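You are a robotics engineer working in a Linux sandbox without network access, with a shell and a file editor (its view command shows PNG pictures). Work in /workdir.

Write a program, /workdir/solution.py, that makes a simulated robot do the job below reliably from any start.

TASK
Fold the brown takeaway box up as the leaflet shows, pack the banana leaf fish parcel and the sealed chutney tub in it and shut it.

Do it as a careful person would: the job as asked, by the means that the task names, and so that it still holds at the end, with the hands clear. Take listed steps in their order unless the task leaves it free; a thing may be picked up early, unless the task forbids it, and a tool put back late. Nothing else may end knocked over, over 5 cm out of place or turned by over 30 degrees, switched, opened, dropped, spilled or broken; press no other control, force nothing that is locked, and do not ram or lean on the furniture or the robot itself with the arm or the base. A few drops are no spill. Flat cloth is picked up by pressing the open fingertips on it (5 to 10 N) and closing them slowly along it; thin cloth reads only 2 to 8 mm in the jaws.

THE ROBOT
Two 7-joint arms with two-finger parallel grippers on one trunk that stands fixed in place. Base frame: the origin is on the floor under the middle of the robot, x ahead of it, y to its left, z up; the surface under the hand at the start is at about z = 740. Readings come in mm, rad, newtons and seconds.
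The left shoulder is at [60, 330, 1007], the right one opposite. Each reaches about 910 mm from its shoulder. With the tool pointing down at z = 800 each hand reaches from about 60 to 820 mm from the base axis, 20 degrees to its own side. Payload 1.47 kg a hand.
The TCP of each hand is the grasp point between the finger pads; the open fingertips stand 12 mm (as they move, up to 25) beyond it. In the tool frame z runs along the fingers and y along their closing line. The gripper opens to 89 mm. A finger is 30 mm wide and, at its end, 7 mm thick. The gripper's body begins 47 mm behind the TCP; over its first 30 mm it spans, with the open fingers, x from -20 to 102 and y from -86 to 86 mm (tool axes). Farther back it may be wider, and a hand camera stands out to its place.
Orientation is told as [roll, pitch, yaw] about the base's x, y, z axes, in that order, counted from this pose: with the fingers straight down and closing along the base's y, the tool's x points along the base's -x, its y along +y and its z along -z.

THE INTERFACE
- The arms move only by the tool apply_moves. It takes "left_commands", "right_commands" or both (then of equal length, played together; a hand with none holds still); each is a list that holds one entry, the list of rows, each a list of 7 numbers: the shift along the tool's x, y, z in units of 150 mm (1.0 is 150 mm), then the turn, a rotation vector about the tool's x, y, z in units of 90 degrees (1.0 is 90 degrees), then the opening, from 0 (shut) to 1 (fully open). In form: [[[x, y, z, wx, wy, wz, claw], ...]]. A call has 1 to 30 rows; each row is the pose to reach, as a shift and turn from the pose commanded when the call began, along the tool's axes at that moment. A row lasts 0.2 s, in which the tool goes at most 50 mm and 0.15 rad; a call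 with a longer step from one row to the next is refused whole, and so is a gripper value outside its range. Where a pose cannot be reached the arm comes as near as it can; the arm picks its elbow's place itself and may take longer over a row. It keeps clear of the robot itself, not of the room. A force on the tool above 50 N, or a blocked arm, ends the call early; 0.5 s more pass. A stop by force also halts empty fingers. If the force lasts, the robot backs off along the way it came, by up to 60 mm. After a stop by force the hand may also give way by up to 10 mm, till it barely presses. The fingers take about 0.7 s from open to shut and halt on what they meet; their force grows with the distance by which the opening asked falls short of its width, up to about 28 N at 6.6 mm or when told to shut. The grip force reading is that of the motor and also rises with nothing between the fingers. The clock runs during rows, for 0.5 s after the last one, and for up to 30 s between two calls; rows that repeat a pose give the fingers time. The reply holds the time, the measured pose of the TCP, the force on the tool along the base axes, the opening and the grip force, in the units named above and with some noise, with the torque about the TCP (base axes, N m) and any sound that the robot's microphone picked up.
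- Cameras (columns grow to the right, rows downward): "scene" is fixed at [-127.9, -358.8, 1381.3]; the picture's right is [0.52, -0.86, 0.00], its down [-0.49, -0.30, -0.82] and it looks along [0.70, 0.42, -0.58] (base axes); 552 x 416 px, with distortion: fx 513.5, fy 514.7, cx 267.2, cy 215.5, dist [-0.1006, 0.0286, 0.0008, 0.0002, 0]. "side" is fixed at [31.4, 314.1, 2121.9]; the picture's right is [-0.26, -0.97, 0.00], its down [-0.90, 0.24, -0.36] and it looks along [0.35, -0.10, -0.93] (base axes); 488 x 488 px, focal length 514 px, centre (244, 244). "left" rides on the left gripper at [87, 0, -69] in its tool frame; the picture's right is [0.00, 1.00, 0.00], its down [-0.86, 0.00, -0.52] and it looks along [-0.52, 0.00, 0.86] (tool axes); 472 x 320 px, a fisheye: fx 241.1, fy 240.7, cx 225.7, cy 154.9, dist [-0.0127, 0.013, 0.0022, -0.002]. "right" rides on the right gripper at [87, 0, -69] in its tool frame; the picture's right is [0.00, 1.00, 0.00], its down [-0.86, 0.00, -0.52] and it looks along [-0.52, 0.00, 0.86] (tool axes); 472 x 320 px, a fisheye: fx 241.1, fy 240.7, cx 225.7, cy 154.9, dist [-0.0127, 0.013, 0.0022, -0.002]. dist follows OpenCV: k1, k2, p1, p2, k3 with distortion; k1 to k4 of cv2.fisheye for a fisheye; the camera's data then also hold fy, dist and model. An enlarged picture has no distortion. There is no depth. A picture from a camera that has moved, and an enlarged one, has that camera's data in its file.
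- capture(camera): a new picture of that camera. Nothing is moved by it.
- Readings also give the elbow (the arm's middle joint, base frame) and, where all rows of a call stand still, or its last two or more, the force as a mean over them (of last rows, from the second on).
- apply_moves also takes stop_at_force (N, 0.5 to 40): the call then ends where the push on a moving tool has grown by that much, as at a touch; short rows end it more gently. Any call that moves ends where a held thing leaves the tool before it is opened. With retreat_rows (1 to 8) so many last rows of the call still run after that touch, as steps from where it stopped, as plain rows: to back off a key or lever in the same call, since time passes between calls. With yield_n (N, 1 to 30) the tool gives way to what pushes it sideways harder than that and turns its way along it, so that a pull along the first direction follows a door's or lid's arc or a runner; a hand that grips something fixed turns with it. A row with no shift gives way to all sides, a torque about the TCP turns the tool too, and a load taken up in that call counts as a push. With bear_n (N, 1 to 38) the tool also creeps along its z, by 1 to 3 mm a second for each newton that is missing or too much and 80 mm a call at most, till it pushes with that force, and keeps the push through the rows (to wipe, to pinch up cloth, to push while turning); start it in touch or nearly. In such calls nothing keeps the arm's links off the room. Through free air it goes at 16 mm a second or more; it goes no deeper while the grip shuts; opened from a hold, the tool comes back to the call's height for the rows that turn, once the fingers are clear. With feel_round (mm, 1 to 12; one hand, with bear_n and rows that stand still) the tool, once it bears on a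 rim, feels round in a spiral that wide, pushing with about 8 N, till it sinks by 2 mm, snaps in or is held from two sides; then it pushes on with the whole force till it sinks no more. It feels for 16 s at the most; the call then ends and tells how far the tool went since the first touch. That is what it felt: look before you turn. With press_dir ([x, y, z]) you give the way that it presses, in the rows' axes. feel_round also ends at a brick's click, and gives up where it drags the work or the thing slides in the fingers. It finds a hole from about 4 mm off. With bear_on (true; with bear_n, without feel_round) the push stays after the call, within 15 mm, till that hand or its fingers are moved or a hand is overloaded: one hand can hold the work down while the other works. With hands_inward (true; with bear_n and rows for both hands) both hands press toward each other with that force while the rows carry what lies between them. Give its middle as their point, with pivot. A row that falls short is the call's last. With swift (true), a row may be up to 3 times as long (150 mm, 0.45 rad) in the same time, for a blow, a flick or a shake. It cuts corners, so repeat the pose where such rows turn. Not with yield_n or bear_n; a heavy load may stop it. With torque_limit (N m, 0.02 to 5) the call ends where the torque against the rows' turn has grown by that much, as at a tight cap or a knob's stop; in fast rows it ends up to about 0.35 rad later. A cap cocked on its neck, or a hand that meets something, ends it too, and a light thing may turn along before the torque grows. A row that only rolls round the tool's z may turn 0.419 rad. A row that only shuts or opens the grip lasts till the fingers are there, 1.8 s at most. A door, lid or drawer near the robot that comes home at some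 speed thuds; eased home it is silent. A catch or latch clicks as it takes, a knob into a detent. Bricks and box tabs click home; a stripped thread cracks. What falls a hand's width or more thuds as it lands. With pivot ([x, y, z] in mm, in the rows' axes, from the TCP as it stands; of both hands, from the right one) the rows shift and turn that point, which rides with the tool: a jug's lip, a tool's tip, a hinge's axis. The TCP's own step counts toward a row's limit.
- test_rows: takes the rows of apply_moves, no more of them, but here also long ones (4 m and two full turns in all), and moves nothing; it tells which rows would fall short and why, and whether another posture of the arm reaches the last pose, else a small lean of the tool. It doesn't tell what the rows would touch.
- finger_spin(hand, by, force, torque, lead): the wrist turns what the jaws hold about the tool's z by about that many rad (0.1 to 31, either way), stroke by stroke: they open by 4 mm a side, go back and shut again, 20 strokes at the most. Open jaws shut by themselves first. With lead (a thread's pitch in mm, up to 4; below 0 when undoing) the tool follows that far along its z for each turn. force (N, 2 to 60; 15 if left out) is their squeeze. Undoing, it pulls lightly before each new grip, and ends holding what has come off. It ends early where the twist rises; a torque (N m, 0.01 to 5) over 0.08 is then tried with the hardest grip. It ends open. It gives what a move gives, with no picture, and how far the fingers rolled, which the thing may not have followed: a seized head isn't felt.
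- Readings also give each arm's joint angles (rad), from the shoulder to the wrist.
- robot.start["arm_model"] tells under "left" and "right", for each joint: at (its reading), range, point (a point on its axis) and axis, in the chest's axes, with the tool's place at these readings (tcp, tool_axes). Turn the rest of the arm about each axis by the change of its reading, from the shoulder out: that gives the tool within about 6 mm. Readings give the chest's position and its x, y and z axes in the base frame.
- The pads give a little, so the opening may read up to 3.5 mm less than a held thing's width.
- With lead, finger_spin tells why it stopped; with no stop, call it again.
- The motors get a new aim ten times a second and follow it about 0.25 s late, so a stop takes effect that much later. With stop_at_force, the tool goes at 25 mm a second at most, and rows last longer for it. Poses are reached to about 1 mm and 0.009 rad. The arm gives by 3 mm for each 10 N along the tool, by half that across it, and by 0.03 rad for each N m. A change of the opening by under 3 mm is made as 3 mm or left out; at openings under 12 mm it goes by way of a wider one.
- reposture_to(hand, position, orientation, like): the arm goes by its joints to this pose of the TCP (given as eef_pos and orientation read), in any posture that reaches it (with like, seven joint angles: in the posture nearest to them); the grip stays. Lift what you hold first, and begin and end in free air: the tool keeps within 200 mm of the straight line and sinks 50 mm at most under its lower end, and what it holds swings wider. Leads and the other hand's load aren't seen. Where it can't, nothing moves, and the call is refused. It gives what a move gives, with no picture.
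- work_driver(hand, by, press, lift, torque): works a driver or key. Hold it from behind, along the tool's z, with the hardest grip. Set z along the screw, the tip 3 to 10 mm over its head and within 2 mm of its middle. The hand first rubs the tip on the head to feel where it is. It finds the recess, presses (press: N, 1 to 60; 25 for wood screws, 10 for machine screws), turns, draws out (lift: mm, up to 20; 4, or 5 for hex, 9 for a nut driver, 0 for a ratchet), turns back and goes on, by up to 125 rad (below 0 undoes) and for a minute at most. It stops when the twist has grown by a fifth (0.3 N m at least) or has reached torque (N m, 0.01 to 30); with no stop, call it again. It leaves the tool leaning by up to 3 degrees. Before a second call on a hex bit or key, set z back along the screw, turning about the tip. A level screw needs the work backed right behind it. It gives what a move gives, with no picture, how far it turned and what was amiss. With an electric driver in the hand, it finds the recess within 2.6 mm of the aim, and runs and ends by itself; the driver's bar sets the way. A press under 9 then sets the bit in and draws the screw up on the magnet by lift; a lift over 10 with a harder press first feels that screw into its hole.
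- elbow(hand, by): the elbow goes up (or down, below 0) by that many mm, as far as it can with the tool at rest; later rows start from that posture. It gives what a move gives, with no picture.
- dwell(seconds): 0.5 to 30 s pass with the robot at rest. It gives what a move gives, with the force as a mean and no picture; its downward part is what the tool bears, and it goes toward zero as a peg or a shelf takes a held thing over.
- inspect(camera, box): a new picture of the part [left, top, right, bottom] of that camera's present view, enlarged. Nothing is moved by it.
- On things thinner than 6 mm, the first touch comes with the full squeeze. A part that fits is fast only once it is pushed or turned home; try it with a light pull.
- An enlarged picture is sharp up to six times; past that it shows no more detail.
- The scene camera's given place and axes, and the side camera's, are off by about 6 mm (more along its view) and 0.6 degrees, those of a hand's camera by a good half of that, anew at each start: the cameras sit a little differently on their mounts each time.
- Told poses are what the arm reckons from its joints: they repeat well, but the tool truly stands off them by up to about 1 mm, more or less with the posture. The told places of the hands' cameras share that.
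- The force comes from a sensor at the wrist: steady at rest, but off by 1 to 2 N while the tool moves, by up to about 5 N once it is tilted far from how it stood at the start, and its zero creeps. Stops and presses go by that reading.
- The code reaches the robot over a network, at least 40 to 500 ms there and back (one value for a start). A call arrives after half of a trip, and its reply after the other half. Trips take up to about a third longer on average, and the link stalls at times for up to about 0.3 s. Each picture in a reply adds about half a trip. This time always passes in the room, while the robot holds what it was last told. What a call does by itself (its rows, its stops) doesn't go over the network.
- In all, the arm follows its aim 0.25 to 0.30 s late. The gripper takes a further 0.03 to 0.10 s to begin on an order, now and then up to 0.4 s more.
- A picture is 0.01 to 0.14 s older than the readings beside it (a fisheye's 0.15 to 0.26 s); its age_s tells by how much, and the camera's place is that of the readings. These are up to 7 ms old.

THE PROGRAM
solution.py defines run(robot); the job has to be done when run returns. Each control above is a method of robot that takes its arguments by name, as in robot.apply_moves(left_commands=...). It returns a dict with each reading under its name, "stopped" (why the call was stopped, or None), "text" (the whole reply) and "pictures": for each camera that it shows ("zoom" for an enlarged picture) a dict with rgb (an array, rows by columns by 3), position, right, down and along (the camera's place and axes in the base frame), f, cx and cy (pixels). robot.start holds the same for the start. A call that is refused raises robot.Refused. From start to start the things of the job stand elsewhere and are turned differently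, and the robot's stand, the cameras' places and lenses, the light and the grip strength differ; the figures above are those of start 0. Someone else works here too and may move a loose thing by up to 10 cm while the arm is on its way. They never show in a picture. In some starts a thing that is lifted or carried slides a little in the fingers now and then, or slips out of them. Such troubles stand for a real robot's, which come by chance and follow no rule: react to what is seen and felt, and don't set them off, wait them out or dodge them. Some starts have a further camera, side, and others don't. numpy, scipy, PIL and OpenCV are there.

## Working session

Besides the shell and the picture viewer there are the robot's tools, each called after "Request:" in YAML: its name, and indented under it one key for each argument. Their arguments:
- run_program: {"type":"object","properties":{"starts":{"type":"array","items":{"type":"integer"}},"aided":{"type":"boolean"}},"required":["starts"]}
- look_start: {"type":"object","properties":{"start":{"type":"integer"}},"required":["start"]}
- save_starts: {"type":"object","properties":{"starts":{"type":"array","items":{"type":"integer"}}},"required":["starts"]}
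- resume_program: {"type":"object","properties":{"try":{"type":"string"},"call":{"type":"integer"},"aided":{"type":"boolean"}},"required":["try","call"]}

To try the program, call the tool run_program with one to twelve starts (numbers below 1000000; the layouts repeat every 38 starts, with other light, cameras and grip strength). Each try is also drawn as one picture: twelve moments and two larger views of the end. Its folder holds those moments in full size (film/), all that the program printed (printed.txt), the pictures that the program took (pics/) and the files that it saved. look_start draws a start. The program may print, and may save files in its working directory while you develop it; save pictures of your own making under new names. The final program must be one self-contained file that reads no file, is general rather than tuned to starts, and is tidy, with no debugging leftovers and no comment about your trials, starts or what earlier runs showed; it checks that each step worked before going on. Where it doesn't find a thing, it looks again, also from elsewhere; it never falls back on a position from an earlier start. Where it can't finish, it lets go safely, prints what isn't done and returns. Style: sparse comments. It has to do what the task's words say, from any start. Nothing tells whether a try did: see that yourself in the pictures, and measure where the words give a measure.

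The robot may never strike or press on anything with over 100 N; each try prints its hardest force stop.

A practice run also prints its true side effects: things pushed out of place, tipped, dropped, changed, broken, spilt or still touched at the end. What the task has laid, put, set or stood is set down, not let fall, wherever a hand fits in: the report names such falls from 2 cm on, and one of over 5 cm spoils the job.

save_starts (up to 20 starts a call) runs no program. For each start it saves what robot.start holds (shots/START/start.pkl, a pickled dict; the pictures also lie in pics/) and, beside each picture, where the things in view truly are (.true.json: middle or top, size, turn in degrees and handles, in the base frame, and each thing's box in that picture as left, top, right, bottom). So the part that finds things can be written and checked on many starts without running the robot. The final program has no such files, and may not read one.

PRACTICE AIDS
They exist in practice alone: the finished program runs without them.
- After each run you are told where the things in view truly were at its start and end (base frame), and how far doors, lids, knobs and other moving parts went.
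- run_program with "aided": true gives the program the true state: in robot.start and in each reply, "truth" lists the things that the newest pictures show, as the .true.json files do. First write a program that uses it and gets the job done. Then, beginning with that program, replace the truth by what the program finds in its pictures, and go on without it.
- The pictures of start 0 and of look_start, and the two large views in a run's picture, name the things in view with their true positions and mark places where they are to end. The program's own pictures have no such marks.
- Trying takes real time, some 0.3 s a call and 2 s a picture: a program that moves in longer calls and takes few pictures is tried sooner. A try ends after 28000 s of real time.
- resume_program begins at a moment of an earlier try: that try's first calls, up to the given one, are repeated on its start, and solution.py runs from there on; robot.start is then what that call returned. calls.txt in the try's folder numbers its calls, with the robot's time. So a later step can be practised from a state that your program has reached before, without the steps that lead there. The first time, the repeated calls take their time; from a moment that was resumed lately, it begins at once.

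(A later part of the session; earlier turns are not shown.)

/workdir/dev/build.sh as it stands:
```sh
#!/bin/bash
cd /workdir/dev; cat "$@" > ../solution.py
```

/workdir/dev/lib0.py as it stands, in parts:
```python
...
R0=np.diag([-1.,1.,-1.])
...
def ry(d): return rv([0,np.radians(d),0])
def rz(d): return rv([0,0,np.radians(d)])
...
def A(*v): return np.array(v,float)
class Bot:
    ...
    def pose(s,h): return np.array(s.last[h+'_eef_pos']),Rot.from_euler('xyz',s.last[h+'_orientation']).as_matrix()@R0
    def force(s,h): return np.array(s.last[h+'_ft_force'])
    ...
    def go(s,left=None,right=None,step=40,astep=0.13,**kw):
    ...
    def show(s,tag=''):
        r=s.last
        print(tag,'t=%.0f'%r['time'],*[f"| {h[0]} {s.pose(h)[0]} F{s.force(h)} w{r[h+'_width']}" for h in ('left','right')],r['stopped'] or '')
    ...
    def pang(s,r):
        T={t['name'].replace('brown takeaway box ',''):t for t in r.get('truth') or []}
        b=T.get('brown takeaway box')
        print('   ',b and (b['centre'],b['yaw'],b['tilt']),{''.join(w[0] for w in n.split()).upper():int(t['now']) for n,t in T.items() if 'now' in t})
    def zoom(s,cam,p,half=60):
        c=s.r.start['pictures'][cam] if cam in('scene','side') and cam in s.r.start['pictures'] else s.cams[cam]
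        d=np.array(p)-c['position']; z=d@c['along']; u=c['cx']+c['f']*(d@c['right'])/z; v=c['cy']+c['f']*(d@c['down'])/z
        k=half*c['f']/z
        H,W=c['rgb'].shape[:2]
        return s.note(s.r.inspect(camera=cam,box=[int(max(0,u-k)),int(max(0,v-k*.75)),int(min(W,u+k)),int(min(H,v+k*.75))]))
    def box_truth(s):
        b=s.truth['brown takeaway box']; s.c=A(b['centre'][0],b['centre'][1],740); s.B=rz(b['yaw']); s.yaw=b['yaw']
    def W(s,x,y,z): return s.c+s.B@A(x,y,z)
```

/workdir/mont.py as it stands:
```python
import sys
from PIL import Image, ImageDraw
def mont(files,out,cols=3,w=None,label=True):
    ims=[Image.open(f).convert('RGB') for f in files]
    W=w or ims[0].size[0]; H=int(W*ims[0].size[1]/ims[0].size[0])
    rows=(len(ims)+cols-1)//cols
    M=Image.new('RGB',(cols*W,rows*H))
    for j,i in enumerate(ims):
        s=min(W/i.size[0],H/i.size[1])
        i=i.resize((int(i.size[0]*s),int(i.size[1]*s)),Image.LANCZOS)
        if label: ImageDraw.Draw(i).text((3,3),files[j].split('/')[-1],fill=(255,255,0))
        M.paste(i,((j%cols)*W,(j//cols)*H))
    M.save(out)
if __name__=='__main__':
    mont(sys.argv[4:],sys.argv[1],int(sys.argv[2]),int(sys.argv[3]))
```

Request:
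run_program:
  starts: [14]
  aided: true

```text
start 14: the program ran to its end; ended at 22 s after 18 calls; force stops 0; side effects: fish box is still touched; picture: runs/004_start14/film.png
truly, at the start (base frame, mm): brown takeaway box middle [547.0, 146.0, 741.0], turned -82.0 degrees; banana leaf fish parcel middle [546.0, -148.0, 758.0], turned -21.0 degrees; brown takeaway box inside top [549.0, 147.0, 743.0], turned -82.0 degrees; sealed chutney tub middle [512.0, -238.0, 760.0], turned -21.0 degrees; brown takeaway box left front ear middle [419.0, 254.0, 741.0], turned to -0.0 degrees (shut 90.0, open 0.0); small steel tray middle [534.0, -182.0, 746.0], turned -21.0 degrees; brown takeaway box front wall middle [436.0, 131.0, 741.0], turned to -0.0 degrees (shut 90.0, open 0.0); brown takeaway box wall top middle [408.0, 128.0, 741.0], turned to -0.0 degrees (shut 90.0, open 0.0); brown takeaway box inner wall middle [380.0, 124.0, 741.0], turned to -0.0 degrees (shut 90.0, open 0.0); brown takeaway box left side middle [530.0, 270.0, 741.0], turned to 0.0 degrees (shut 90.0, open 0.0); brown takeaway box right front ear middle [452.0, 8.0, 741.0], turned to -0.0 degrees (shut 90.0, open 0.0); brown takeaway box right side middle [564.0, 23.0, 741.0], turned to 0.0 degrees (shut 90.0, open 0.0); brown takeaway box left back ear middle [640.0, 284.0, 741.0], turned to 0.0 degrees (shut 90.0, open 0.0); brown takeaway box back wall middle [658.0, 162.0, 741.0], turned to -0.0 degrees (shut 90.0, open 0.0)
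truly, at the end (base frame, mm): brown takeaway box middle [549.0, 146.0, 741.0], turned -82.0 degrees; banana leaf fish parcel middle [546.0, -148.0, 758.0], turned -21.0 degrees; brown takeaway box inside top [550.0, 146.0, 743.0], turned -82.0 degrees; sealed chutney tub middle [512.0, -238.0, 760.0], turned -21.0 degrees; brown takeaway box right side middle [566.0, 23.0, 742.0], turned to 0.0 degrees (shut 90.0, open 0.0); brown takeaway box left side middle [532.0, 269.0, 741.0], turned to 0.0 degrees (shut 90.0, open 0.0); brown takeaway box right back ear middle [676.0, 38.0, 742.0], turned to 0.0 degrees (shut 90.0, open 0.0); brown takeaway box back wall middle [659.0, 161.0, 741.0], turned to 0.0 degrees (shut 90.0, open 0.0); brown takeaway box front wall middle [438.0, 131.0, 742.0], turned to 0.0 degrees (shut 90.0, open 0.0); brown takeaway box left back ear middle [642.0, 284.0, 742.0], turned to 0.0 degrees (shut 90.0, open 0.0); brown takeaway box left front ear middle [420.0, 254.0, 742.0], turned to 0.0 degrees (shut 90.0, open 0.0); brown takeaway box wall top middle [410.0, 127.0, 742.0], turned to -0.0 degrees (shut 90.0, open 0.0); brown takeaway box right front ear middle [454.0, 8.0, 742.0], turned to 0.0 degrees (shut 90.0, open 0.0); brown takeaway box inner wall middle [382.0, 123.0, 742.0], turned to -0.0 degrees (shut 90.0, open 0.0); small steel tray middle [534.0, -182.0, 746.0], turned -21.0 degrees; brown takeaway box right lid wing middle [784.0, 63.0, 742.0], turned to -0.0 degrees (shut 90.0, open 0.0)
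truly, parts that move: brown takeaway box left front ear turns from 90 (shut) to 0 (open) degrees: -0 at the start, -0 to -0 on the way, 0 at the end; brown takeaway box front wall turns from 90 (shut) to 0 (open) degrees: -0 at the start, -0 to -0 on the way, 0 at the end; brown takeaway box wall top turns from 90 (shut) to 0 (open) degrees: -0 at the start, -0 to -0 on the way, -0 at the end; brown takeaway box inner wall turns from 90 (shut) to 0 (open) degrees: -0 at the start, -0 to -0 on the way, -0 at the end; brown takeaway box left side turns from 90 (shut) to 0 (open) degrees: 0 at the start, 0 to 0 on the way, 0 at the end; brown takeaway box right front ear turns from 90 (shut) to 0 (open) degrees: -0 at the start, -0 to -0 on the way, 0 at the end; brown takeaway box right side turns from 90 (shut) to 0 (open) degrees: 0 at the start, 0 to 0 on the way, 0 at the end; brown takeaway box left back ear turns from 90 (shut) to 0 (open) degrees: 0 at the start, 0 to 0 on the way, 0 at the end
joints allow a turn about the tool's z of: [1.047, -6.283]
chest position: [0.1, -0.1, 1007.0]
chest axes: [[1.0, 0.0, 0.0], [0.0, 1.0, 0.0], [0.0, 0.0, 1.0]]
stopped in row 2 (left hand): the force on the tool changed by as much as was asked; the commanded pose now lies on the row's line, as far along as the tool got 3.6657841205596924
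 t=6 | l [540.2 195.5 767.1] F[-0.2  0.1  0.7] w0.0 | r [610.9 -21.7 799.9] F[-0.2 -0.1  0. ] w0.0 
 t=9 | l [540.2 195.4 767.1] F[-0.3  0.   0.6] w0.0 | r [611.2 -21.9 764.2] F[-0.2 -0.5  0.8] w0.0 stopped in row 2 (right hand): the force on the tool changed by as much as was asked; the commanded pose now lies on the row's line, as far along as the tool got
 t=10 | l [540.2 195.4 767.1] F[ 0.  -0.1  0.5] w0.0 | r [611.2 -21.7 764.2] F[ 0.  -0.3  0.3] w0.0 
0 t=12 | l [540.2 195.4 767.1] F[ 0.  -0.2  0.5] w0.0 | r [611.2 -21.7 764.2] F[-0.2  0.   0.2] w0.0 
-1 t=13 | l [540.2 195.5 767.1] F[-0.2  0.1  0.6] w0.0 | r [611.7 -21.7 764.2] F[ 0.8 -0.2  2. ] w0.0 
-2 t=14 | l [540.2 195.4 767.1] F[-0.1  0.1  0.3] w0.0 | r [611.7 -21.7 764.2] F[1.2 0.4 3.5] w0.0 
-1 t=15 | l [540.2 195.4 767.1] F[-0.1  0.1  0.3] w0.0 | r [611.6 -21.7 764.2] F[ 0.2 -0.3  3. ] w0.0 
0 t=17 | l [540.2 195.4 767.1] F[-0.2  0.1  0.5] w0.0 | r [611.5 -21.7 764.2] F[ 0.1 -0.2  0.7] w0.0 
1 t=18 | l [540.2 195.4 767.1] F[-0.2  0.1  0.4] w0.0 | r [611.4 -21.7 765.1] F[ 0.1 -0.3  0.2] w0.0 
2 t=19 | l [540.2 195.4 767.1] F[-0.2  0.   0.5] w0.0 | r [611.5 -21.7 766.2] F[0.  0.  0.1] w0.0 
3 t=20 | l [540.2 195.4 767.1] F[-0.1  0.1  0.6] w0.0 | r [611.4 -21.6 767. ] F[ 0.  -0.1  0.1] w0.0 
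time: 21.8
left_eef_pos: [542.0, 195.2, 766.9]
left_orientation: [-0.002, -0.002, 0.138]
left_ft_force: [-5.9, 1.9, 16.9]
left_mean force: [-4.97, 1.44, 13.33]
left_still pressing with: 15
left_wrist_torque: [0.0, 0.16, -0.02]
left_width: 0.0
left_grip_force: 22.2
left_joint angles: [0.538, 0.436, -0.265, 2.121, 0.197, 0.604, -2.871]
left_elbow: [212.9, 255.0, 1251.0]
right_eef_pos: [611.1, -21.7, 767.3]
right_orientation: [-0.004, 0.0, 0.14]
right_ft_force: [-0.1, -0.1, 0.1]
right_mean force: [-0.07, -0.11, 0.11]
right_wrist_torque: [0.03, -0.01, 0.0]
right_width: 0.0
right_grip_force: 19.4
right_joint angles: [0.822, 0.84, -0.414, 1.473, 0.384, 0.913, -2.986]
right_elbow: [246.0, -161.1, 1167.1]
left joints allow a turn about the tool's z of: [1.047, -6.283]
chest position: [-0.3, -0.2, 1007.0]
chest axes: [[1.0, 0.0, 0.0004], [0.0, 1.0, 0.0001], [-0.0004, -0.0001, 1.0]]
```

```bash
cd /workdir; head -42 runs/004_start14/printed.txt; ls runs/004_start14/pics;  python3 mont.py pics/a.png 2 700 $(ls runs/004_start14/pics/*.png | grep -v 000_)
```

```text
time: 2.8
left_eef_pos: [540.2, 196.2, 800.2]
left_orientation: [0.0, 0.0, 0.138]
left_ft_force: [-0.2, -0.1, -0.1]
left_wrist_torque: [0.0, -0.02, 0.0]
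left_width: 0.0
left_grip_force: 22.6
left_joint angles: [0.571, 0.358, -0.305, 2.121, 0.166, 0.684, -2.848]
left_elbow: [193.9, 261.9, 1263.9]
right_eef_pos: [610.9, -21.8, 799.5]
right_orientation: [-0.006, 0.002, 0.14]
right_ft_force: [0.1, -0.2, 0.0]
right_wrist_torque: [0.02, 0.0, 0.0]
right_width: 0.0
right_grip_force: 19.7
right_joint angles: [0.946, 0.834, -0.597, 1.456, 0.508, 1.012, -3.053]
right_elbow: [228.1, -147.9, 1171.0]
left joints allow a turn about the tool's z of: [0.349, -6.283]
right joints allow a turn about the tool's z of: [6.283, -0.698]
chest position: [0.1, -0.1, 1007.0]
chest axes: [[1.0, 0.0, 0.0], [0.0, 1.0, 0.0], [0.0, 0.0, 1.0]]
[]
time: 5.2
left_eef_pos: [540.2, 195.5, 767.1]
left_orientation: [0.002, 0.0, 0.136]
left_ft_force: [0.3, 0.0, 0.5]
left_wrist_torque: [-0.02, -0.01, 0.0]
left_width: 0.0
left_grip_force: 22.2
left_joint angles: [0.541, 0.431, -0.269, 2.126, 0.195, 0.606, -2.869]
left_elbow: [212.0, 254.9, 1252.0]
right_eef_pos: [610.9, -21.8, 799.9]
right_orientation: [-0.004, 0.0, 0.14]
right_ft_force: [-0.1, 0.0, 0.1]
right_wrist_torque: [0.0, -0.03, 0.01]
right_width: 0.0
right_grip_force: 19.3
right_joint angles: [0.946, 0.833, -0.597, 1.459, 0.508, 1.011, -3.053]
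right_elbow: [228.0, -147.9, 1172.1]
left joints allow a turn about the tool's z of: [1.047, -6.283]
chest position: [0.1, -0.1, 1007.0]
chest axes: [[1.0, 0.0, 0.0], [0.0, 1.0, 0.0], [0.0, 0.0, 1.0]]
000_left.json
000_left.png
000_right.json
000_right.png
000_scene.json
000_scene.png
000_side.json
000_side.png
007_zoom.json
007_zoom.png
020_left.json
020_left.png
021_right.json
021_right.png
022_zoom.json
022_zoom.png
```

View /workdir/pics/a.png

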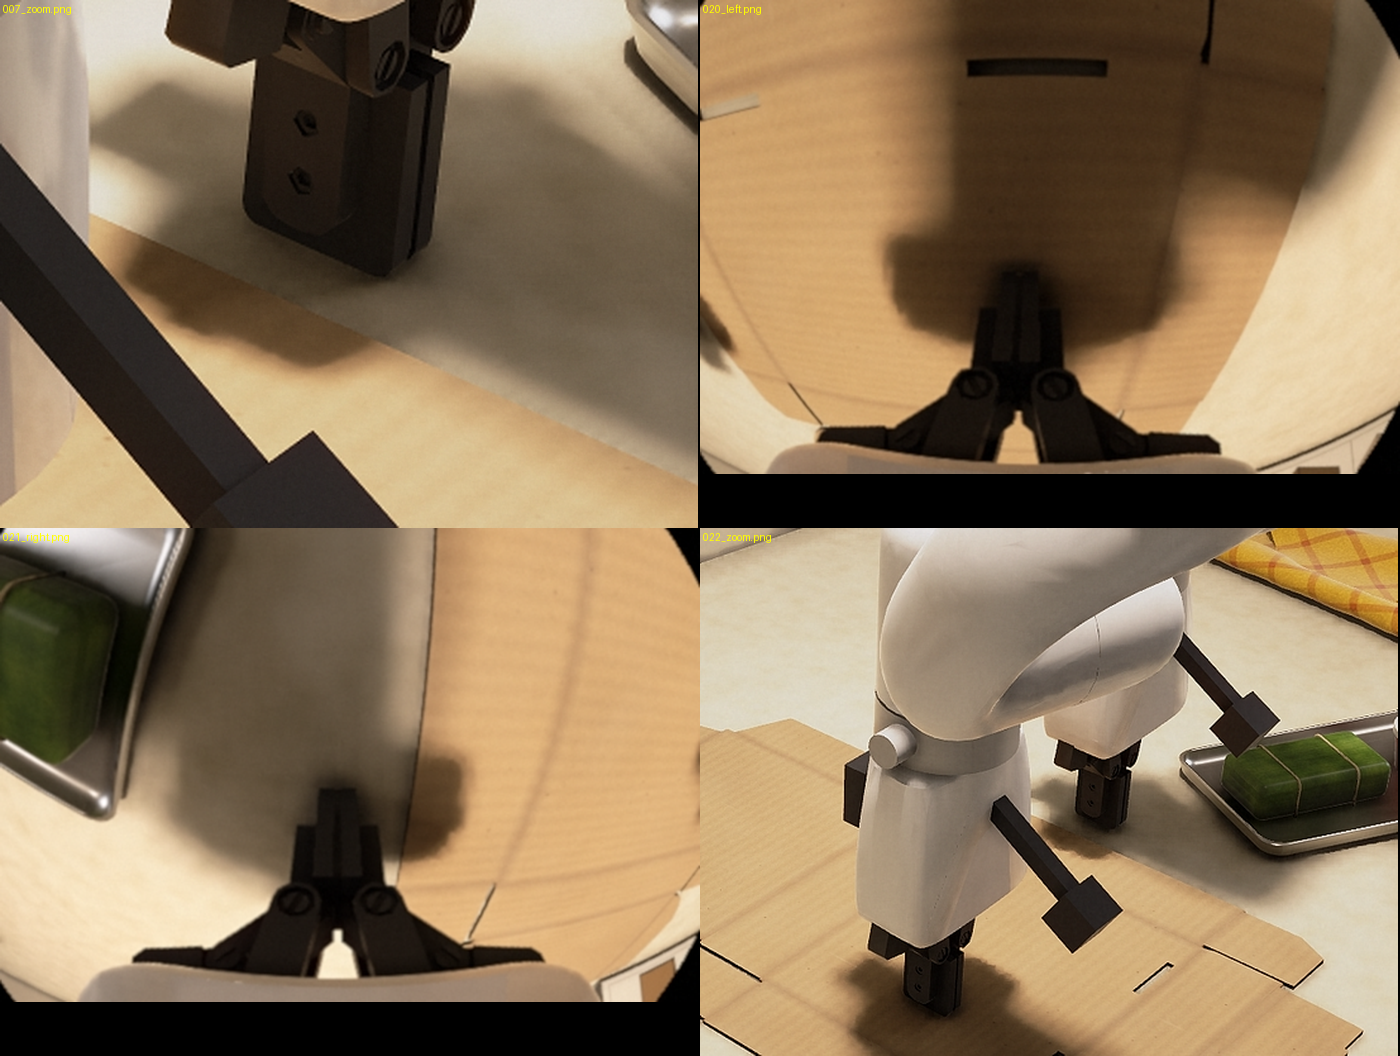

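```bash
cd /workdir/dev && cat > e2.py <<'E'
def run(robot):
    b=Bot(robot); b.box_truth(); W=b.W
    D=rz(b.yaw+90)@R0
    T=24.2
    r=b.go(left=[(W(-60,0,60),D,0)],right=[(W(170,0,60),D,0)])
    b.go(left=[(W(-60,0,T+5),D,0)],right=[(W(170,0,T+5),D,0)])
    r=b.go(left=[(None,)]*6,bear_n=12,bear_on=True); b.show()
    b.go(right=[(W(170,0,T-5),D,0)],stop_at_force=2); b.show()
    z0=b.pose('right')[0][2]-740
    b.go(right=[(W(170,0,z0+0.6),D,0)])
    b.go(right=[(W(150,0,z0+0.6),D,0)],stop_at_force=3); b.show()
    x0=(b.B.T@(b.pose('right')[0]-b.c))[0]; print('x0',x0)
    def P(th,d=2.): 
        t=np.radians(th); return (W(x0-50+(50-d)*np.cos(t),0,z0+0.6+(50-d)*np.sin(t)),)
    b.go(right=[P(0)]*3); b.show(0)
    for th in (5,10,20,30,45):
        b.go(right=[P(t) for t in np.arange(th-4,th+.1,2)]+[P(th)]*2); b.show(th)
        if th in (10,30,45): b.pang(b.zoom('scene',W(130,0,20),100))
E
./build.sh lib0.py e2.py
```

```text
(no output)
```

Request:
run_program:
  starts: [14]
  aided: true

```text
start 14: the program ran to its end; ended at 20 s after 15 calls; force stops 0; side effects: fish box is still touched; picture: runs/005_start14/film.png
truly, at the start (base frame, mm): brown takeaway box middle [547.0, 146.0, 741.0], turned -82.0 degrees; banana leaf fish parcel middle [546.0, -148.0, 758.0], turned -21.0 degrees; brown takeaway box inside top [549.0, 147.0, 743.0], turned -82.0 degrees; sealed chutney tub middle [512.0, -238.0, 760.0], turned -21.0 degrees; brown takeaway box left front ear middle [419.0, 254.0, 741.0], turned to -0.0 degrees (shut 90.0, open 0.0); small steel tray middle [534.0, -182.0, 746.0], turned -21.0 degrees; brown takeaway box front wall middle [436.0, 131.0, 741.0], turned to -0.0 degrees (shut 90.0, open 0.0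); brown takeaway box wall top middle [408.0, 128.0, 741.0], turned to -0.0 degrees (shut 90.0, open 0.0); brown takeaway box inner wall middle [380.0, 124.0, 741.0], turned to -0.0 degrees (shut 90.0, open 0.0); brown takeaway box left side middle [530.0, 270.0, 741.0], turned to 0.0 degrees (shut 90.0, open 0.0); brown takeaway box right front ear middle [452.0, 8.0, 741.0], turned to -0.0 degrees (shut 90.0, open 0.0); brown takeaway box right side middle [564.0, 23.0, 741.0], turned to 0.0 degrees (shut 90.0, open 0.0); brown takeaway box left back ear middle [640.0, 284.0, 741.0], turned to 0.0 degrees (shut 90.0, open 0.0); brown takeaway box back wall middle [658.0, 162.0, 741.0], turned to -0.0 degrees (shut 90.0, open 0.0)
truly, at the end (base frame, mm): brown takeaway box middle [548.0, 146.0, 741.0], turned -82.0 degrees; banana leaf fish parcel middle [546.0, -148.0, 758.0], turned -21.0 degrees; brown takeaway box inside top [550.0, 147.0, 743.0], turned -82.0 degrees; sealed chutney tub middle [512.0, -238.0, 760.0], turned -21.0 degrees; brown takeaway box right side middle [565.0, 23.0, 742.0], turned to 1.0 degrees (shut 90.0, open 0.0); brown takeaway box left side middle [531.0, 269.0, 741.0], turned to 0.0 degrees (shut 90.0, open 0.0); brown takeaway box right front ear middle [454.0, 8.0, 742.0], turned to -0.0 degrees (shut 90.0, open 0.0); brown takeaway box right back ear middle [675.0, 39.0, 742.0], turned to 0.0 degrees (shut 90.0, open 0.0); brown takeaway box back wall middle [659.0, 162.0, 741.0], turned to 0.0 degrees (shut 90.0, open 0.0); brown takeaway box front wall middle [437.0, 131.0, 741.0], turned to 0.0 degrees (shut 90.0, open 0.0); brown takeaway box left back ear middle [641.0, 284.0, 741.0], turned to 0.0 degrees (shut 90.0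, open 0.0); brown takeaway box left front ear middle [420.0, 254.0, 742.0], turned to 0.0 degrees (shut 90.0, open 0.0); brown takeaway box wall top middle [409.0, 127.0, 742.0], turned to -0.0 degrees (shut 90.0, open 0.0); brown takeaway box inner wall middle [382.0, 123.0, 742.0], turned to -0.0 degrees (shut 90.0, open 0.0); small steel tray middle [534.0, -182.0, 746.0], turned -21.0 degrees; brown takeaway box lid middle [764.0, 176.0, 742.0], turned to -0.0 degrees (shut 90.0, open 0.0)
truly, parts that move: brown takeaway box left front ear turns from 90 (shut) to 0 (open) degrees: -0 at the start, -0 to -0 on the way, 0 at the end; brown takeaway box front wall turns from 90 (shut) to 0 (open) degrees: -0 at the start, -0 to -0 on the way, 0 at the end; brown takeaway box wall top turns from 90 (shut) to 0 (open) degrees: -0 at the start, -0 to -0 on the way, -0 at the end; brown takeaway box inner wall turns from 90 (shut) to 0 (open) degrees: -0 at the start, -0 to -0 on the way, -0 at the end; brown takeaway box left side turns from 90 (shut) to 0 (open) degrees: 0 at the start, 0 to 0 on the way, 0 at the end; brown takeaway box right front ear turns from 90 (shut) to 0 (open) degrees: -0 at the start, -0 to -0 on the way, -0 at the end; brown takeaway box right side turns from 90 (shut) to 0 (open) degrees: 0 at the start, 0 to 1 on the way, 1 at the end; brown takeaway box left back ear turns from 90 (shut) to 0 (open) degrees: 0 at the start, 0 to 0 on the way, 0 at the end
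 t=5 | l [539.9 205.  766.8] F[-4.3  1.3 12. ] w0.0 | r [570.6 -22.  769.4] F[-0.1 -0.1  0.1] w0.0 
 t=7 | l [539.9 205.  766.8] F[-4.4  1.2 12.1] w0.0 | r [570.1 -21.8 764.4] F[ 0.  -0.2  0. ] w0.0 stopped in row 1 (right hand): the force on the tool changed by as much as was asked; the commanded pose now lies on the row's line, as far along as the tool got
 t=9 | l [540.2 205.1 766.8] F[-3.8  1.4 11.8] w0.0 | r [568.8  -7.2 764.5] F[ 0.7 -1.1 -0.1] w0.0 stopped in row 1 (right hand): the force on the tool changed by as much as was asked; the commanded pose now lies on the row's line, as far along as the tool got
x0 154.74304173213798
0 t=10 | l [540.2 205.1 766.8] F[-3.7  1.3 11.8] w0.0 | r [568.8  -6.8 765.2] F[ 0.3 -3.   0.1] w0.0 
5 t=12 | l [540.3 205.1 766.8] F[-3.7  1.3 11.8] w0.0 | r [568.5  -4.3 769.9] F[ 0.  -0.1 -0.1] w0.0 
10 t=14 | l [540.3 205.1 766.8] F[-3.5  1.4 11.7] w0.0 | r [568.2  -4.5 773.2] F[-0.1  0.   0.1] w0.0 
    ([548.0, 146.0, 741.0], -82.0, 0) {'RS': 1, 'LS': 0, 'RBE': 0, 'RFE': 0, 'BW': 0, 'FW': 0, 'LBE': 0, 'LFE': 0, 'WT': 0, 'IW': 0, 'L': 0}
20 t=16 | l [540.3 205.1 766.8] F[-3.6  1.3 11.7] w0.0 | r [568.3  -2.2 781.8] F[-0.1 -0.1  0. ] w0.0 
30 t=18 | l [540.4 205.1 766.8] F[-3.4  1.2 11.5] w0.0 | r [567.8   1.6 789.8] F[-0.1 -0.3  0.1] w0.0 
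    ([548.0, 146.0, 741.0], -82.0, 0) {'RS': 1, 'LS': 0, 'RBE': 0, 'RFE': 0, 'BW': 0, 'FW': 0, 'LBE': 0, 'LFE': 0, 'WT': 0, 'IW': 0, 'L': 0}
45 t=19 | l [540.4 205.1 766.8] F[-3.3  1.1 11.6] w0.0 | r [566.2   8.9 798.9] F[0. 0. 0.] w0.0 
    ([548.0, 146.0, 741.0], -82.0, 0) {'RS': 1, 'LS': 0, 'RFE': 0, 'RBE': 0, 'BW': 0, 'FW': 0, 'LBE': 0, 'LFE': 0, 'WT': 0, 'IW': 0, 'L': 0}
```

```bash
cd /workdir/dev && cat >> lib0.py <<'E'
def tipz(w): return -30.04+np.sqrt(55**2-(35.465-(88.8-w)/2)**2)
E
cat > e3.py <<'E'
def run(robot):
    b=Bot(robot); b.box_truth(); W=b.W
    D=rz(b.yaw+90)@R0
    T=24.2
    r=b.go(left=[(W(-60,0,60),D,0)],right=[(W(170,0,60),D,0)])
    b.go(left=[(W(-60,0,T+5),D,0)])
    r=b.go(left=[(None,)]*6,bear_n=15,bear_on=True)
    Bx=b.B
    for name,w,tilt,yaw,pt,d in (('pad8',40,8,0,(0,-20),2),('pad8',40,8,0,(0,-20),3.5),('pad15',40,15,0,(0,-20),2.5),('out12',0,12,0,(0,6),2.5),('out22',0,22,0,(0,6),2.5),('side5',0,3,-90,(15,0),2.5)):
        R=Bx@ry(tilt)@Bx.T@rz(yaw)@D
        off=R@A(pt[0],pt[1],tipz(w)); g=w/88.8
        def P(x,z): return (W(x,0,z)-off,R,g)
        b.go(right=[(b.cmd['right'][0]+A(0,0,20),),P(158,25),P(158,8)])
        b.go(right=[P(158,-5)],stop_at_force=2)
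        z0=b.pose('right')[0][2]+off[2]-740
        b.go(right=[P(158,z0+0.3)])
        b.go(right=[P(140,z0+0.3)],stop_at_force=3)
        x0=(b.B.T@(b.pose('right')[0]+off-b.c))[0]; print(name,d,'z0 %.1f x0 %.1f'%(z0,x0))
        def Q(th): 
            t=np.radians(th); return P(x0-50+(50-d)*np.cos(t),z0+0.3+(50-d)*np.sin(t))
        b.go(right=[Q(0)]*3); f0=b.force('right')
        b.go(right=[Q(t) for t in (2,4,6,8,8,8)]); f1=b.force('right')
        b.go(right=[Q(t) for t in (11,14,17,20,20,20)]); print('   ',f0,f1,b.force('right'))
        b.pang(b.zoom('scene',W(130,0,20),100))
        b.go(right=[P(165,20)])
E
./build.sh lib0.py e3.py
```

```text
(no output)
```

Request:
run_program:
  starts: [14]
  aided: true

```text
start 14: the program ran to its end; ended at 76 s after 57 calls; force stops 0; side effects: fish box is still touched; picture: runs/006_start14/film.png
truly, at the start (base frame, mm): brown takeaway box middle [547.0, 146.0, 741.0], turned -82.0 degrees; banana leaf fish parcel middle [546.0, -148.0, 758.0], turned -21.0 degrees; brown takeaway box inside top [549.0, 147.0, 743.0], turned -82.0 degrees; sealed chutney tub middle [512.0, -238.0, 760.0], turned -21.0 degrees; brown takeaway box left front ear middle [419.0, 254.0, 741.0], turned to -0.0 degrees (shut 90.0, open 0.0); small steel tray middle [534.0, -182.0, 746.0], turned -21.0 degrees; brown takeaway box front wall middle [436.0, 131.0, 741.0], turned to -0.0 degrees (shut 90.0, open 0.0); brown takeaway box wall top middle [408.0, 128.0, 741.0], turned to -0.0 degrees (shut 90.0, open 0.0); brown takeaway box inner wall middle [380.0, 124.0, 741.0], turned to -0.0 degrees (shut 90.0, open 0.0); brown takeaway box left side middle [530.0, 270.0, 741.0], turned to 0.0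 degrees (shut 90.0, open 0.0); brown takeaway box right front ear middle [452.0, 8.0, 741.0], turned to -0.0 degrees (shut 90.0, open 0.0); brown takeaway box right side middle [564.0, 23.0, 741.0], turned to 0.0 degrees (shut 90.0, open 0.0); brown takeaway box left back ear middle [640.0, 284.0, 741.0], turned to 0.0 degrees (shut 90.0, open 0.0); brown takeaway box back wall middle [658.0, 162.0, 741.0], turned to -0.0 degrees (shut 90.0, open 0.0)
truly, at the end (base frame, mm): brown takeaway box middle [549.0, 147.0, 741.0], turned -82.0 degrees; banana leaf fish parcel middle [546.0, -148.0, 758.0], turned -21.0 degrees; brown takeaway box inside top [551.0, 147.0, 743.0], turned -82.0 degrees; sealed chutney tub middle [512.0, -238.0, 760.0], turned -21.0 degrees; brown takeaway box left side middle [532.0, 270.0, 742.0], turned to 0.1 degrees (shut 90.0, open 0.0); brown takeaway box right side middle [566.0, 24.0, 742.0], turned to 0.9 degrees (shut 90.0, open 0.0); brown takeaway box back wall middle [660.0, 162.0, 741.0], turned to 0.0 degrees (shut 90.0, open 0.0); brown takeaway box front wall middle [438.0, 131.0, 742.0], turned to 0.0 degrees (shut 90.0, open 0.0); brown takeaway box left back ear middle [642.0, 285.0, 742.0], turned to 0.0 degrees (shut 90.0, open 0.0); brown takeaway box right front ear middle [455.0, 8.0, 742.0], turned to 0.0 degrees (shut 90.0, open 0.0); brown takeaway box left front ear middle [421.0, 254.0, 742.0], turned to 0.0 degrees (shut 90.0, open 0.0); brown takeaway box right back ear middle [676.0, 39.0, 742.0], turned to 0.1 degrees (shut 90.0, open 0.0); brown takeaway box wall top middle [410.0, 127.0, 742.0], turned to -0.0 degrees (shut 90.0, open 0.0); small steel tray middle [534.0, -182.0, 746.0], turned -21.0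 degrees; brown takeaway box inner wall middle [383.0, 124.0, 742.0], turned to -0.0 degrees (shut 90.0, open 0.0); brown takeaway box lid middle [765.0, 177.0, 742.0], turned to -0.0 degrees (shut 90.0, open 0.0)
truly, parts that move: brown takeaway box left front ear turns from 90 (shut) to 0 (open) degrees: -0 at the start, -0 to -0 on the way, 0 at the end; brown takeaway box front wall turns from 90 (shut) to 0 (open) degrees: -0 at the start, -0 to -0 on the way, 0 at the end; brown takeaway box wall top turns from 90 (shut) to 0 (open) degrees: -0 at the start, -0 to -0 on the way, -0 at the end; brown takeaway box inner wall turns from 90 (shut) to 0 (open) degrees: -0 at the start, -0 to -0 on the way, -0 at the end; brown takeaway box left side turns from 90 (shut) to 0 (open) degrees: 0 at the start, 0 to 0.1 on the way, 0.1 at the end; brown takeaway box right front ear turns from 90 (shut) to 0 (open) degrees: -0 at the start, -0 to -0 on the way, 0 at the end; brown takeaway box right side turns from 90 (shut) to 0 (open) degrees: 0 at the start, 0 to 5 on the way, 0.9 at the end; brown takeaway box left back ear turns from 90 (shut) to 0 (open) degrees: 0 at the start, 0 to 0 on the way, 0 at the end
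pad8 2 z0 0.8 x0 147.7
    [ 0.4 -2.7  0. ] [ 0.  -0.1  0. ] [0. 0. 0.]
    ([548.0, 146.0, 741.0], -82.0, 0) {'RS': 1, 'LS': 0, 'RBE': 0, 'RFE': 0, 'BW': 0, 'FW': 0, 'LBE': 0, 'LFE': 0, 'WT': 0, 'IW': 0, 'RLW': 0}
pad8 3.5 z0 0.7 x0 147.3
    [ 0.9 -4.2  1.5] [ 2.4 -3.6 -1.1] [-0.2 -0.2  0.1]
    ([548.0, 147.0, 741.0], -82.0, 0) {'RS': 0, 'LS': 0, 'RFE': 0, 'RBE': 0, 'BW': 0, 'FW': 0, 'LBE': 0, 'LFE': 0, 'WT': 0, 'IW': 0, 'RLW': 0}
pad15 2.5 z0 1.5 x0 147.4
    [ 1.4 -2.6 -0.4] [ 0.1 -0.1  0. ] [-0.1 -0.1 -0.1]
    ([549.0, 147.0, 741.0], -82.0, 0) {'RS': 0, 'LS': 0, 'RFE': 0, 'RBE': 0, 'BW': 0, 'FW': 0, 'LBE': 0, 'LFE': 0, 'WT': 0, 'IW': 0, 'L': 0}
out12 2.5 z0 2.1 x0 145.9
    [-1.4 -2.1  4.3] [0. 0. 0.] [-0.1 -0.1  0. ]
    ([549.0, 147.0, 741.0], -82.0, 0) {'RS': 0, 'LS': 0, 'RFE': 0, 'RBE': 0, 'BW': 0, 'FW': 0, 'LBE': 0, 'LFE': 0, 'WT': 0, 'IW': 0, 'L': 0}
out22 2.5 z0 4.0 x0 147.9
    [ 0.  -0.1  0.1] [-0.2  0.   0.2] [ 0.1 -0.3  0. ]
    ([549.0, 147.0, 741.0], -82.0, 0) {'RS': 0, 'LS': 0, 'RFE': 0, 'RBE': 0, 'BW': 0, 'FW': 0, 'LBE': 0, 'LFE': 0, 'WT': 0, 'IW': 0, 'L': 0}
side5 2.5 z0 1.5 x0 147.8
    [ 1.1 -2.6  0. ] [ 0.   0.  -0.1] [0.  0.  0.1]
    ([549.0, 147.0, 741.0], -82.0, 0) {'RS': 0, 'LS': 0, 'RFE': 0, 'RBE': 0, 'BW': 0, 'FW': 0, 'LBE': 0, 'LFE': 0, 'WT': 0, 'IW': 0, 'L': 0}
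```

```bash
cd /workdir/dev && cat > e3.py <<'E'
def run(robot):
    b=Bot(robot); b.box_truth(); W=b.W
    D=rz(b.yaw+90)@R0
    T=24.2
    r=b.go(left=[(W(-60,0,60),D,0)],right=[(W(170,0,60),D,0)])
    b.go(left=[(W(-60,0,T+5),D,0)])
    r=b.go(left=[(None,)]*6,bear_n=25,bear_on=True); b.show()
    Bx=b.B
    for name,w,tilt,yaw,pt,d in (('pad8',40,8,0,(0,-20),6),('pad8',40,8,0,(0,-20),9),('out12',0,8,0,(0,6),9),('side5',0,3,-90,(15,0),9)):
        R=Bx@ry(tilt)@Bx.T@rz(yaw)@D
        off=R@A(pt[0],pt[1],tipz(w)); g=w/88.8
        def P(x,z): return (W(x,0,z)-off,R,g)
        b.go(right=[(b.cmd['right'][0]+A(0,0,20),),P(158,25),P(158,8)])
        b.go(right=[P(158,-5)],stop_at_force=2)
        z0=b.pose('right')[0][2]+off[2]-740
        b.go(right=[P(158,z0+0.3)])
        b.go(right=[P(135,z0+0.3)],stop_at_force=3)
        x0=(b.B.T@(b.pose('right')[0]+off-b.c))[0]; print(name,d,'z0 %.1f x0 %.1f'%(z0,x0))
        def Q(th): 
            t=np.radians(th); return P(x0-50+(50)*np.cos(t)-d,z0+0.3+(50)*np.sin(t))
        b.go(right=[Q(0)]*3); print('   ',0,b.force('right'),b.B.T@(b.pose('right')[0]+off-b.c))
        for th in (4,8,12,20,30):
            b.go(right=[Q(th-2)]+[Q(th)]*3); print('   ',th,b.force('right'),b.B.T@(b.pose('right')[0]+off-b.c))
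        b.pang(b.zoom('scene',W(130,0,20),100))
        b.go(right=[P(165,20)])
        b.pang(b.zoom('scene',W(130,0,20),100))
E
./build.sh lib0.py e3.py
```

```text
(no output)
```

Request:
run_program:
  starts: [14]
  aided: true

```text
start 14: the program ran to its end; ended at 71 s after 55 calls; force stops 0; side effects: fish box is still touched; picture: runs/007_start14/film.png
truly, at the start (base frame, mm): brown takeaway box middle [547.0, 146.0, 741.0], turned -82.0 degrees; banana leaf fish parcel middle [546.0, -148.0, 758.0], turned -21.0 degrees; brown takeaway box inside top [549.0, 147.0, 743.0], turned -82.0 degrees; sealed chutney tub middle [512.0, -238.0, 760.0], turned -21.0 degrees; brown takeaway box left front ear middle [419.0, 254.0, 741.0], turned to -0.0 degrees (shut 90.0, open 0.0); small steel tray middle [534.0, -182.0, 746.0], turned -21.0 degrees; brown takeaway box front wall middle [436.0, 131.0, 741.0], turned to -0.0 degrees (shut 90.0, open 0.0); brown takeaway box wall top middle [408.0, 128.0, 741.0], turned to -0.0 degrees (shut 90.0, open 0.0); brown takeaway box inner wall middle [380.0, 124.0, 741.0], turned to -0.0 degrees (shut 90.0, open 0.0); brown takeaway box left side middle [530.0, 270.0, 741.0], turned to 0.0 degrees (shut 90.0, open 0.0); brown takeaway box right front ear middle [452.0, 8.0, 741.0], turned to -0.0 degrees (shut 90.0, open 0.0); brown takeaway box right side middle [564.0, 23.0, 741.0], turned to 0.0 degrees (shut 90.0, open 0.0); brown takeaway box left back ear middle [640.0, 284.0, 741.0], turned to 0.0 degrees (shut 90.0, open 0.0); brown takeaway box back wall middle [658.0, 162.0, 741.0], turned to -0.0 degrees (shut 90.0, open 0.0)
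truly, at the end (base frame, mm): brown takeaway box middle [551.0, 147.0, 741.0], turned -82.0 degrees; banana leaf fish parcel middle [546.0, -148.0, 758.0], turned -21.0 degrees; brown takeaway box inside top [553.0, 147.0, 743.0], turned -82.0 degrees; sealed chutney tub middle [512.0, -238.0, 760.0], turned -21.0 degrees; brown takeaway box right side middle [568.0, 25.0, 746.0], turned to 10.5 degrees (shut 90.0, open 0.0); brown takeaway box left side middle [533.0, 270.0, 742.0], turned to 0.1 degrees (shut 90.0, open 0.0); brown takeaway box back wall middle [661.0, 163.0, 741.0], turned to 0.1 degrees (shut 90.0, open 0.0); brown takeaway box right front ear middle [457.0, 9.0, 746.0], turned to -0.0 degrees (shut 90.0, open 0.0); brown takeaway box front wall middle [440.0, 131.0, 742.0], turned to 0.0 degrees (shut 90.0, open 0.0); brown takeaway box left back ear middle [644.0, 285.0, 742.0], turned to 0.1 degrees (shut 90.0, open 0.0); brown takeaway box left front ear middle [422.0, 254.0, 742.0], turned to 0.0 degrees (shut 90.0, open 0.0); brown takeaway box right back ear middle [678.0, 40.0, 746.0], turned to 0.0 degrees (shut 90.0, open 0.0); brown takeaway box wall top middle [412.0, 127.0, 742.0], turned to -0.0 degrees (shut 90.0, open 0.0); small steel tray middle [534.0, -182.0, 746.0], turned -21.0 degrees; brown takeaway box inner wall middle [384.0, 124.0, 742.0], turned to -0.0 degrees (shut 90.0, open 0.0); brown takeaway box lid middle [767.0, 178.0, 742.0], turned to -0.1 degrees (shut 90.0, open 0.0)
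truly, parts that move: brown takeaway box left front ear turns from 90 (shut) to 0 (open) degrees: -0 at the start, -0 to -0 on the way, 0 at the end; brown takeaway box front wall turns from 90 (shut) to 0 (open) degrees: -0 at the start, -0 to -0 on the way, 0 at the end; brown takeaway box wall top turns from 90 (shut) to 0 (open) degrees: -0 at the start, -0 to -0 on the way, -0 at the end; brown takeaway box inner wall turns from 90 (shut) to 0 (open) degrees: -0 at the start, -0 to -0 on the way, -0 at the end; brown takeaway box left side turns from 90 (shut) to 0 (open) degrees: 0 at the start, 0 to 0.1 on the way, 0.1 at the end; brown takeaway box right front ear turns from 90 (shut) to 0 (open) degrees: -0 at the start, -0 to -0 on the way, -0 at the end; brown takeaway box right side turns from 90 (shut) to 0 (open) degrees: 0 at the start, 0 to 31.5 on the way, 10.5 at the end; brown takeaway box left back ear turns from 90 (shut) to 0 (open) degrees: 0 at the start, 0 to 0.1 on the way, 0.1 at the end
 t=5 | l [540.4 205.  766.6] F[-10.2   1.8  25.6] w0.0 | r [570.3 -22.9 800.5] F[0. 0. 0.] w0.0 
pad8 6 z0 0.8 x0 156.1
    0 [-0.3  0.2  0.6] [150.9   0.8   0.8]
    4 [-0.1 -0.1  0.2] [150.9   0.1   4. ]
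    8 [0. 0. 0.] [151.1   0.5   7.4]
    12 [ 0.  -0.1 -0.2] [149.8   0.6  11.1]
    20 [-0.1 -0.3  0.1] [147.8   0.3  17.4]
    30 [-0.1 -0.1  0. ] [144.1   0.5  25.7]
    ([549.0, 146.0, 741.0], -82.0, 0) {'RS': 0, 'LS': 0, 'RBE': 0, 'RFE': 0, 'BW': 0, 'FW': 0, 'LBE': 0, 'LFE': 0, 'WT': 0, 'IW': 0, 'L': 0}
    ([549.0, 146.0, 741.0], -82.0, 0) {'RS': 0, 'LS': 0, 'RBE': 0, 'RFE': 0, 'BW': 0, 'FW': 0, 'LBE': 0, 'LFE': 0, 'WT': 0, 'IW': 0, 'L': 0}
pad8 9 z0 0.9 x0 148.4
    0 [-0.2 -9.2  2.1] [146.8   1.    0.5]
    4 [ 1.1 -8.5 -0.6] [146.6   1.    2.2]
    8 [ 1.4 -8.2 -1.2] [146.3   0.9   5.2]
    12 [ 1.6 -7.8 -1.6] [146.1   0.9   8.4]
    20 [ 1.6 -8.8 -2.3] [144.5   1.   13.9]
    30 [ 0.1  0.1 -0.1] [132.7  -0.1  25.4]
    ([549.0, 146.0, 741.0], -82.0, 0) {'RS': 1, 'LS': 0, 'RFE': 0, 'RBE': 0, 'BW': 0, 'FW': 0, 'LBE': 0, 'LFE': 0, 'WT': 0, 'IW': 0, 'L': 0}
    ([549.0, 146.0, 741.0], -82.0, 0) {'RS': 1, 'LS': 0, 'RFE': 0, 'RBE': 0, 'BW': 0, 'FW': 0, 'LBE': 0, 'LFE': 0, 'WT': 0, 'IW': 0, 'L': 0}
out12 9 z0 1.5 x0 151.5
    0 [-0.8 -6.1  1.3] [147.7   0.7   1.4]
    4 [ 1.1 -4.9  0. ] [147.8   0.7   3.8]
    8 [ 1.7 -4.4 -0.9] [147.3   0.6   6.9]
    12 [ 0.4 -5.5 -1.2] [146.8   0.7   9.5]
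    20 [-0.1  0.   0.1] [140.5   0.2  19.1]
    30 [ 0.1 -0.1  0.1] [136.8   0.1  26.6]
    ([550.0, 146.0, 741.0], -82.0, 0) {'RS': 2, 'LS': 0, 'RFE': 0, 'RBE': 0, 'BW': 0, 'FW': 0, 'LBE': 0, 'LFE': 0, 'WT': 0, 'IW': 0, 'L': 0}
    ([550.0, 146.0, 741.0], -82.0, 0) {'RS': 2, 'LS': 0, 'BW': 0, 'RFE': 0, 'FW': 0, 'LBE': 0, 'RBE': 0, 'LFE': 0, 'WT': 0, 'IW': 0, 'L': 0}
side5 9 z0 1.6 x0 148.1
    0 [ -1.  -10.4   2. ] [147.9   1.    1.4]
    4 [  0.5 -10.2  -0.3] [147.4   0.8   3.8]
    8 [ 1.8 -9.1 -0.7] [146.9   1.    7.9]
    12 [ 1.2 -9.6 -1.5] [146.3   1.2  10.2]
    20 [ 2.3 -9.1 -1.9] [144.6   1.2  17.1]
    30 [ 0.7 -9.   0. ] [140.8   1.   25.3]
    ([551.0, 147.0, 741.0], -82.0, 0) {'RS': 31, 'LS': 0, 'RFE': 0, 'RBE': 0, 'BW': 0, 'FW': 0, 'LBE': 0, 'LFE': 0, 'WT': 0, 'IW': 0, 'L': 0}
    ([551.0, 147.0, 741.0], -82.0, 0) {'RS': 10, 'LS': 0, 'BW': 0, 'RFE': 0, 'FW': 0, 'LBE': 0, 'LFE': 0, 'RBE': 0, 'WT': 0, 'IW': 0, 'L': 0}
```

```bash
cd /workdir/dev && cat > cam.py <<'E'
import numpy as np, cv2, pickle, json
def project(c,P):
    d=np.asarray(P,float)-np.asarray(c['position']); z=d@np.asarray(c['along']); z=np.where(z>1e-3,z,np.nan)
    x=d@np.asarray(c['right'])/z; y=d@np.asarray(c['down'])/z
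    m=c.get('model'); r2=x*x+y*y
    if m=='fisheye':
        k=c['dist']; r=np.sqrt(r2)+1e-12; t=np.arctan(r); t2=t*t
        s=t*(1+t2*(k[0]+t2*(k[1]+t2*(k[2]+t2*k[3]))))/r; x,y=x*s,y*s
    elif m:
        k1,k2,p1,p2,k3=c['dist']; s=1+r2*(k1+r2*(k2+r2*k3))
        x,y=x*s+2*p1*x*y+p2*(r2+2*x*x),y*s+p1*(r2+2*y*y)+2*p2*x*y
        x=np.where(r2<1.2,x,np.nan)
    return np.stack([c['cx']+c['f']*x,c['cy']+c.get('fy',c['f'])*y],-1)
def topview(c,x0=150,x1=1150,y0=-650,y1=800,res=3.,z=741):
    xs=np.arange(x1,x0,-res); ys=np.arange(y1,y0,-res)
    X,Y=np.meshgrid(xs,ys,indexing='ij'); uv=np.nan_to_num(project(c,np.stack([X,Y,X*0+z],-1)),nan=-9).astype(np.float32)
    return cv2.remap(c['rgb'],uv[...,0],uv[...,1],cv2.INTER_LINEAR)
def load(s): return pickle.load(open(f'/workdir/shots/{s}/start.pkl','rb'))
def truth(s):
    T={}
    for c in ['scene','left','side','right']:
        try: d=json.load(open(f'/workdir/shots/{s}/pics/000_{c}.true.json'))
        except: continue
        for t in d['things']: T.setdefault(t['name'],t)
    return T
E
python3 -c "
from cam import *
tiles=[]
for s in range(38):
    st=load(s); a=topview(st['pictures']['scene'],res=4.5); b=topview(st['pictures']['side'],res=4.5)
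    t=np.where((a.sum(-1,keepdims=True)>0),a,b).copy()
    for x in range(200,1150,100): cv2.line(t,(0,int((1150-x)/4.5)),(8 if x%500 else 400,int((1150-x)/4.5)),(0,255,255),1)
    cv2.line(t,(int(800/4.5),0),(int(800/4.5),300),(0,255,255),1)
    cv2.putText(t,str(s),(3,15),0,.6,(255,255,0),2); tiles.append(t)
tiles+=[tiles[0]*0]*4
M=np.vstack([np.hstack(tiles[i:i+6]) for i in range(0,42,6)]); cv2.imwrite('../pics/a.png',M[...,::-1]); print(M.shape)
"
```

```text
(1561, 1938, 3)
```

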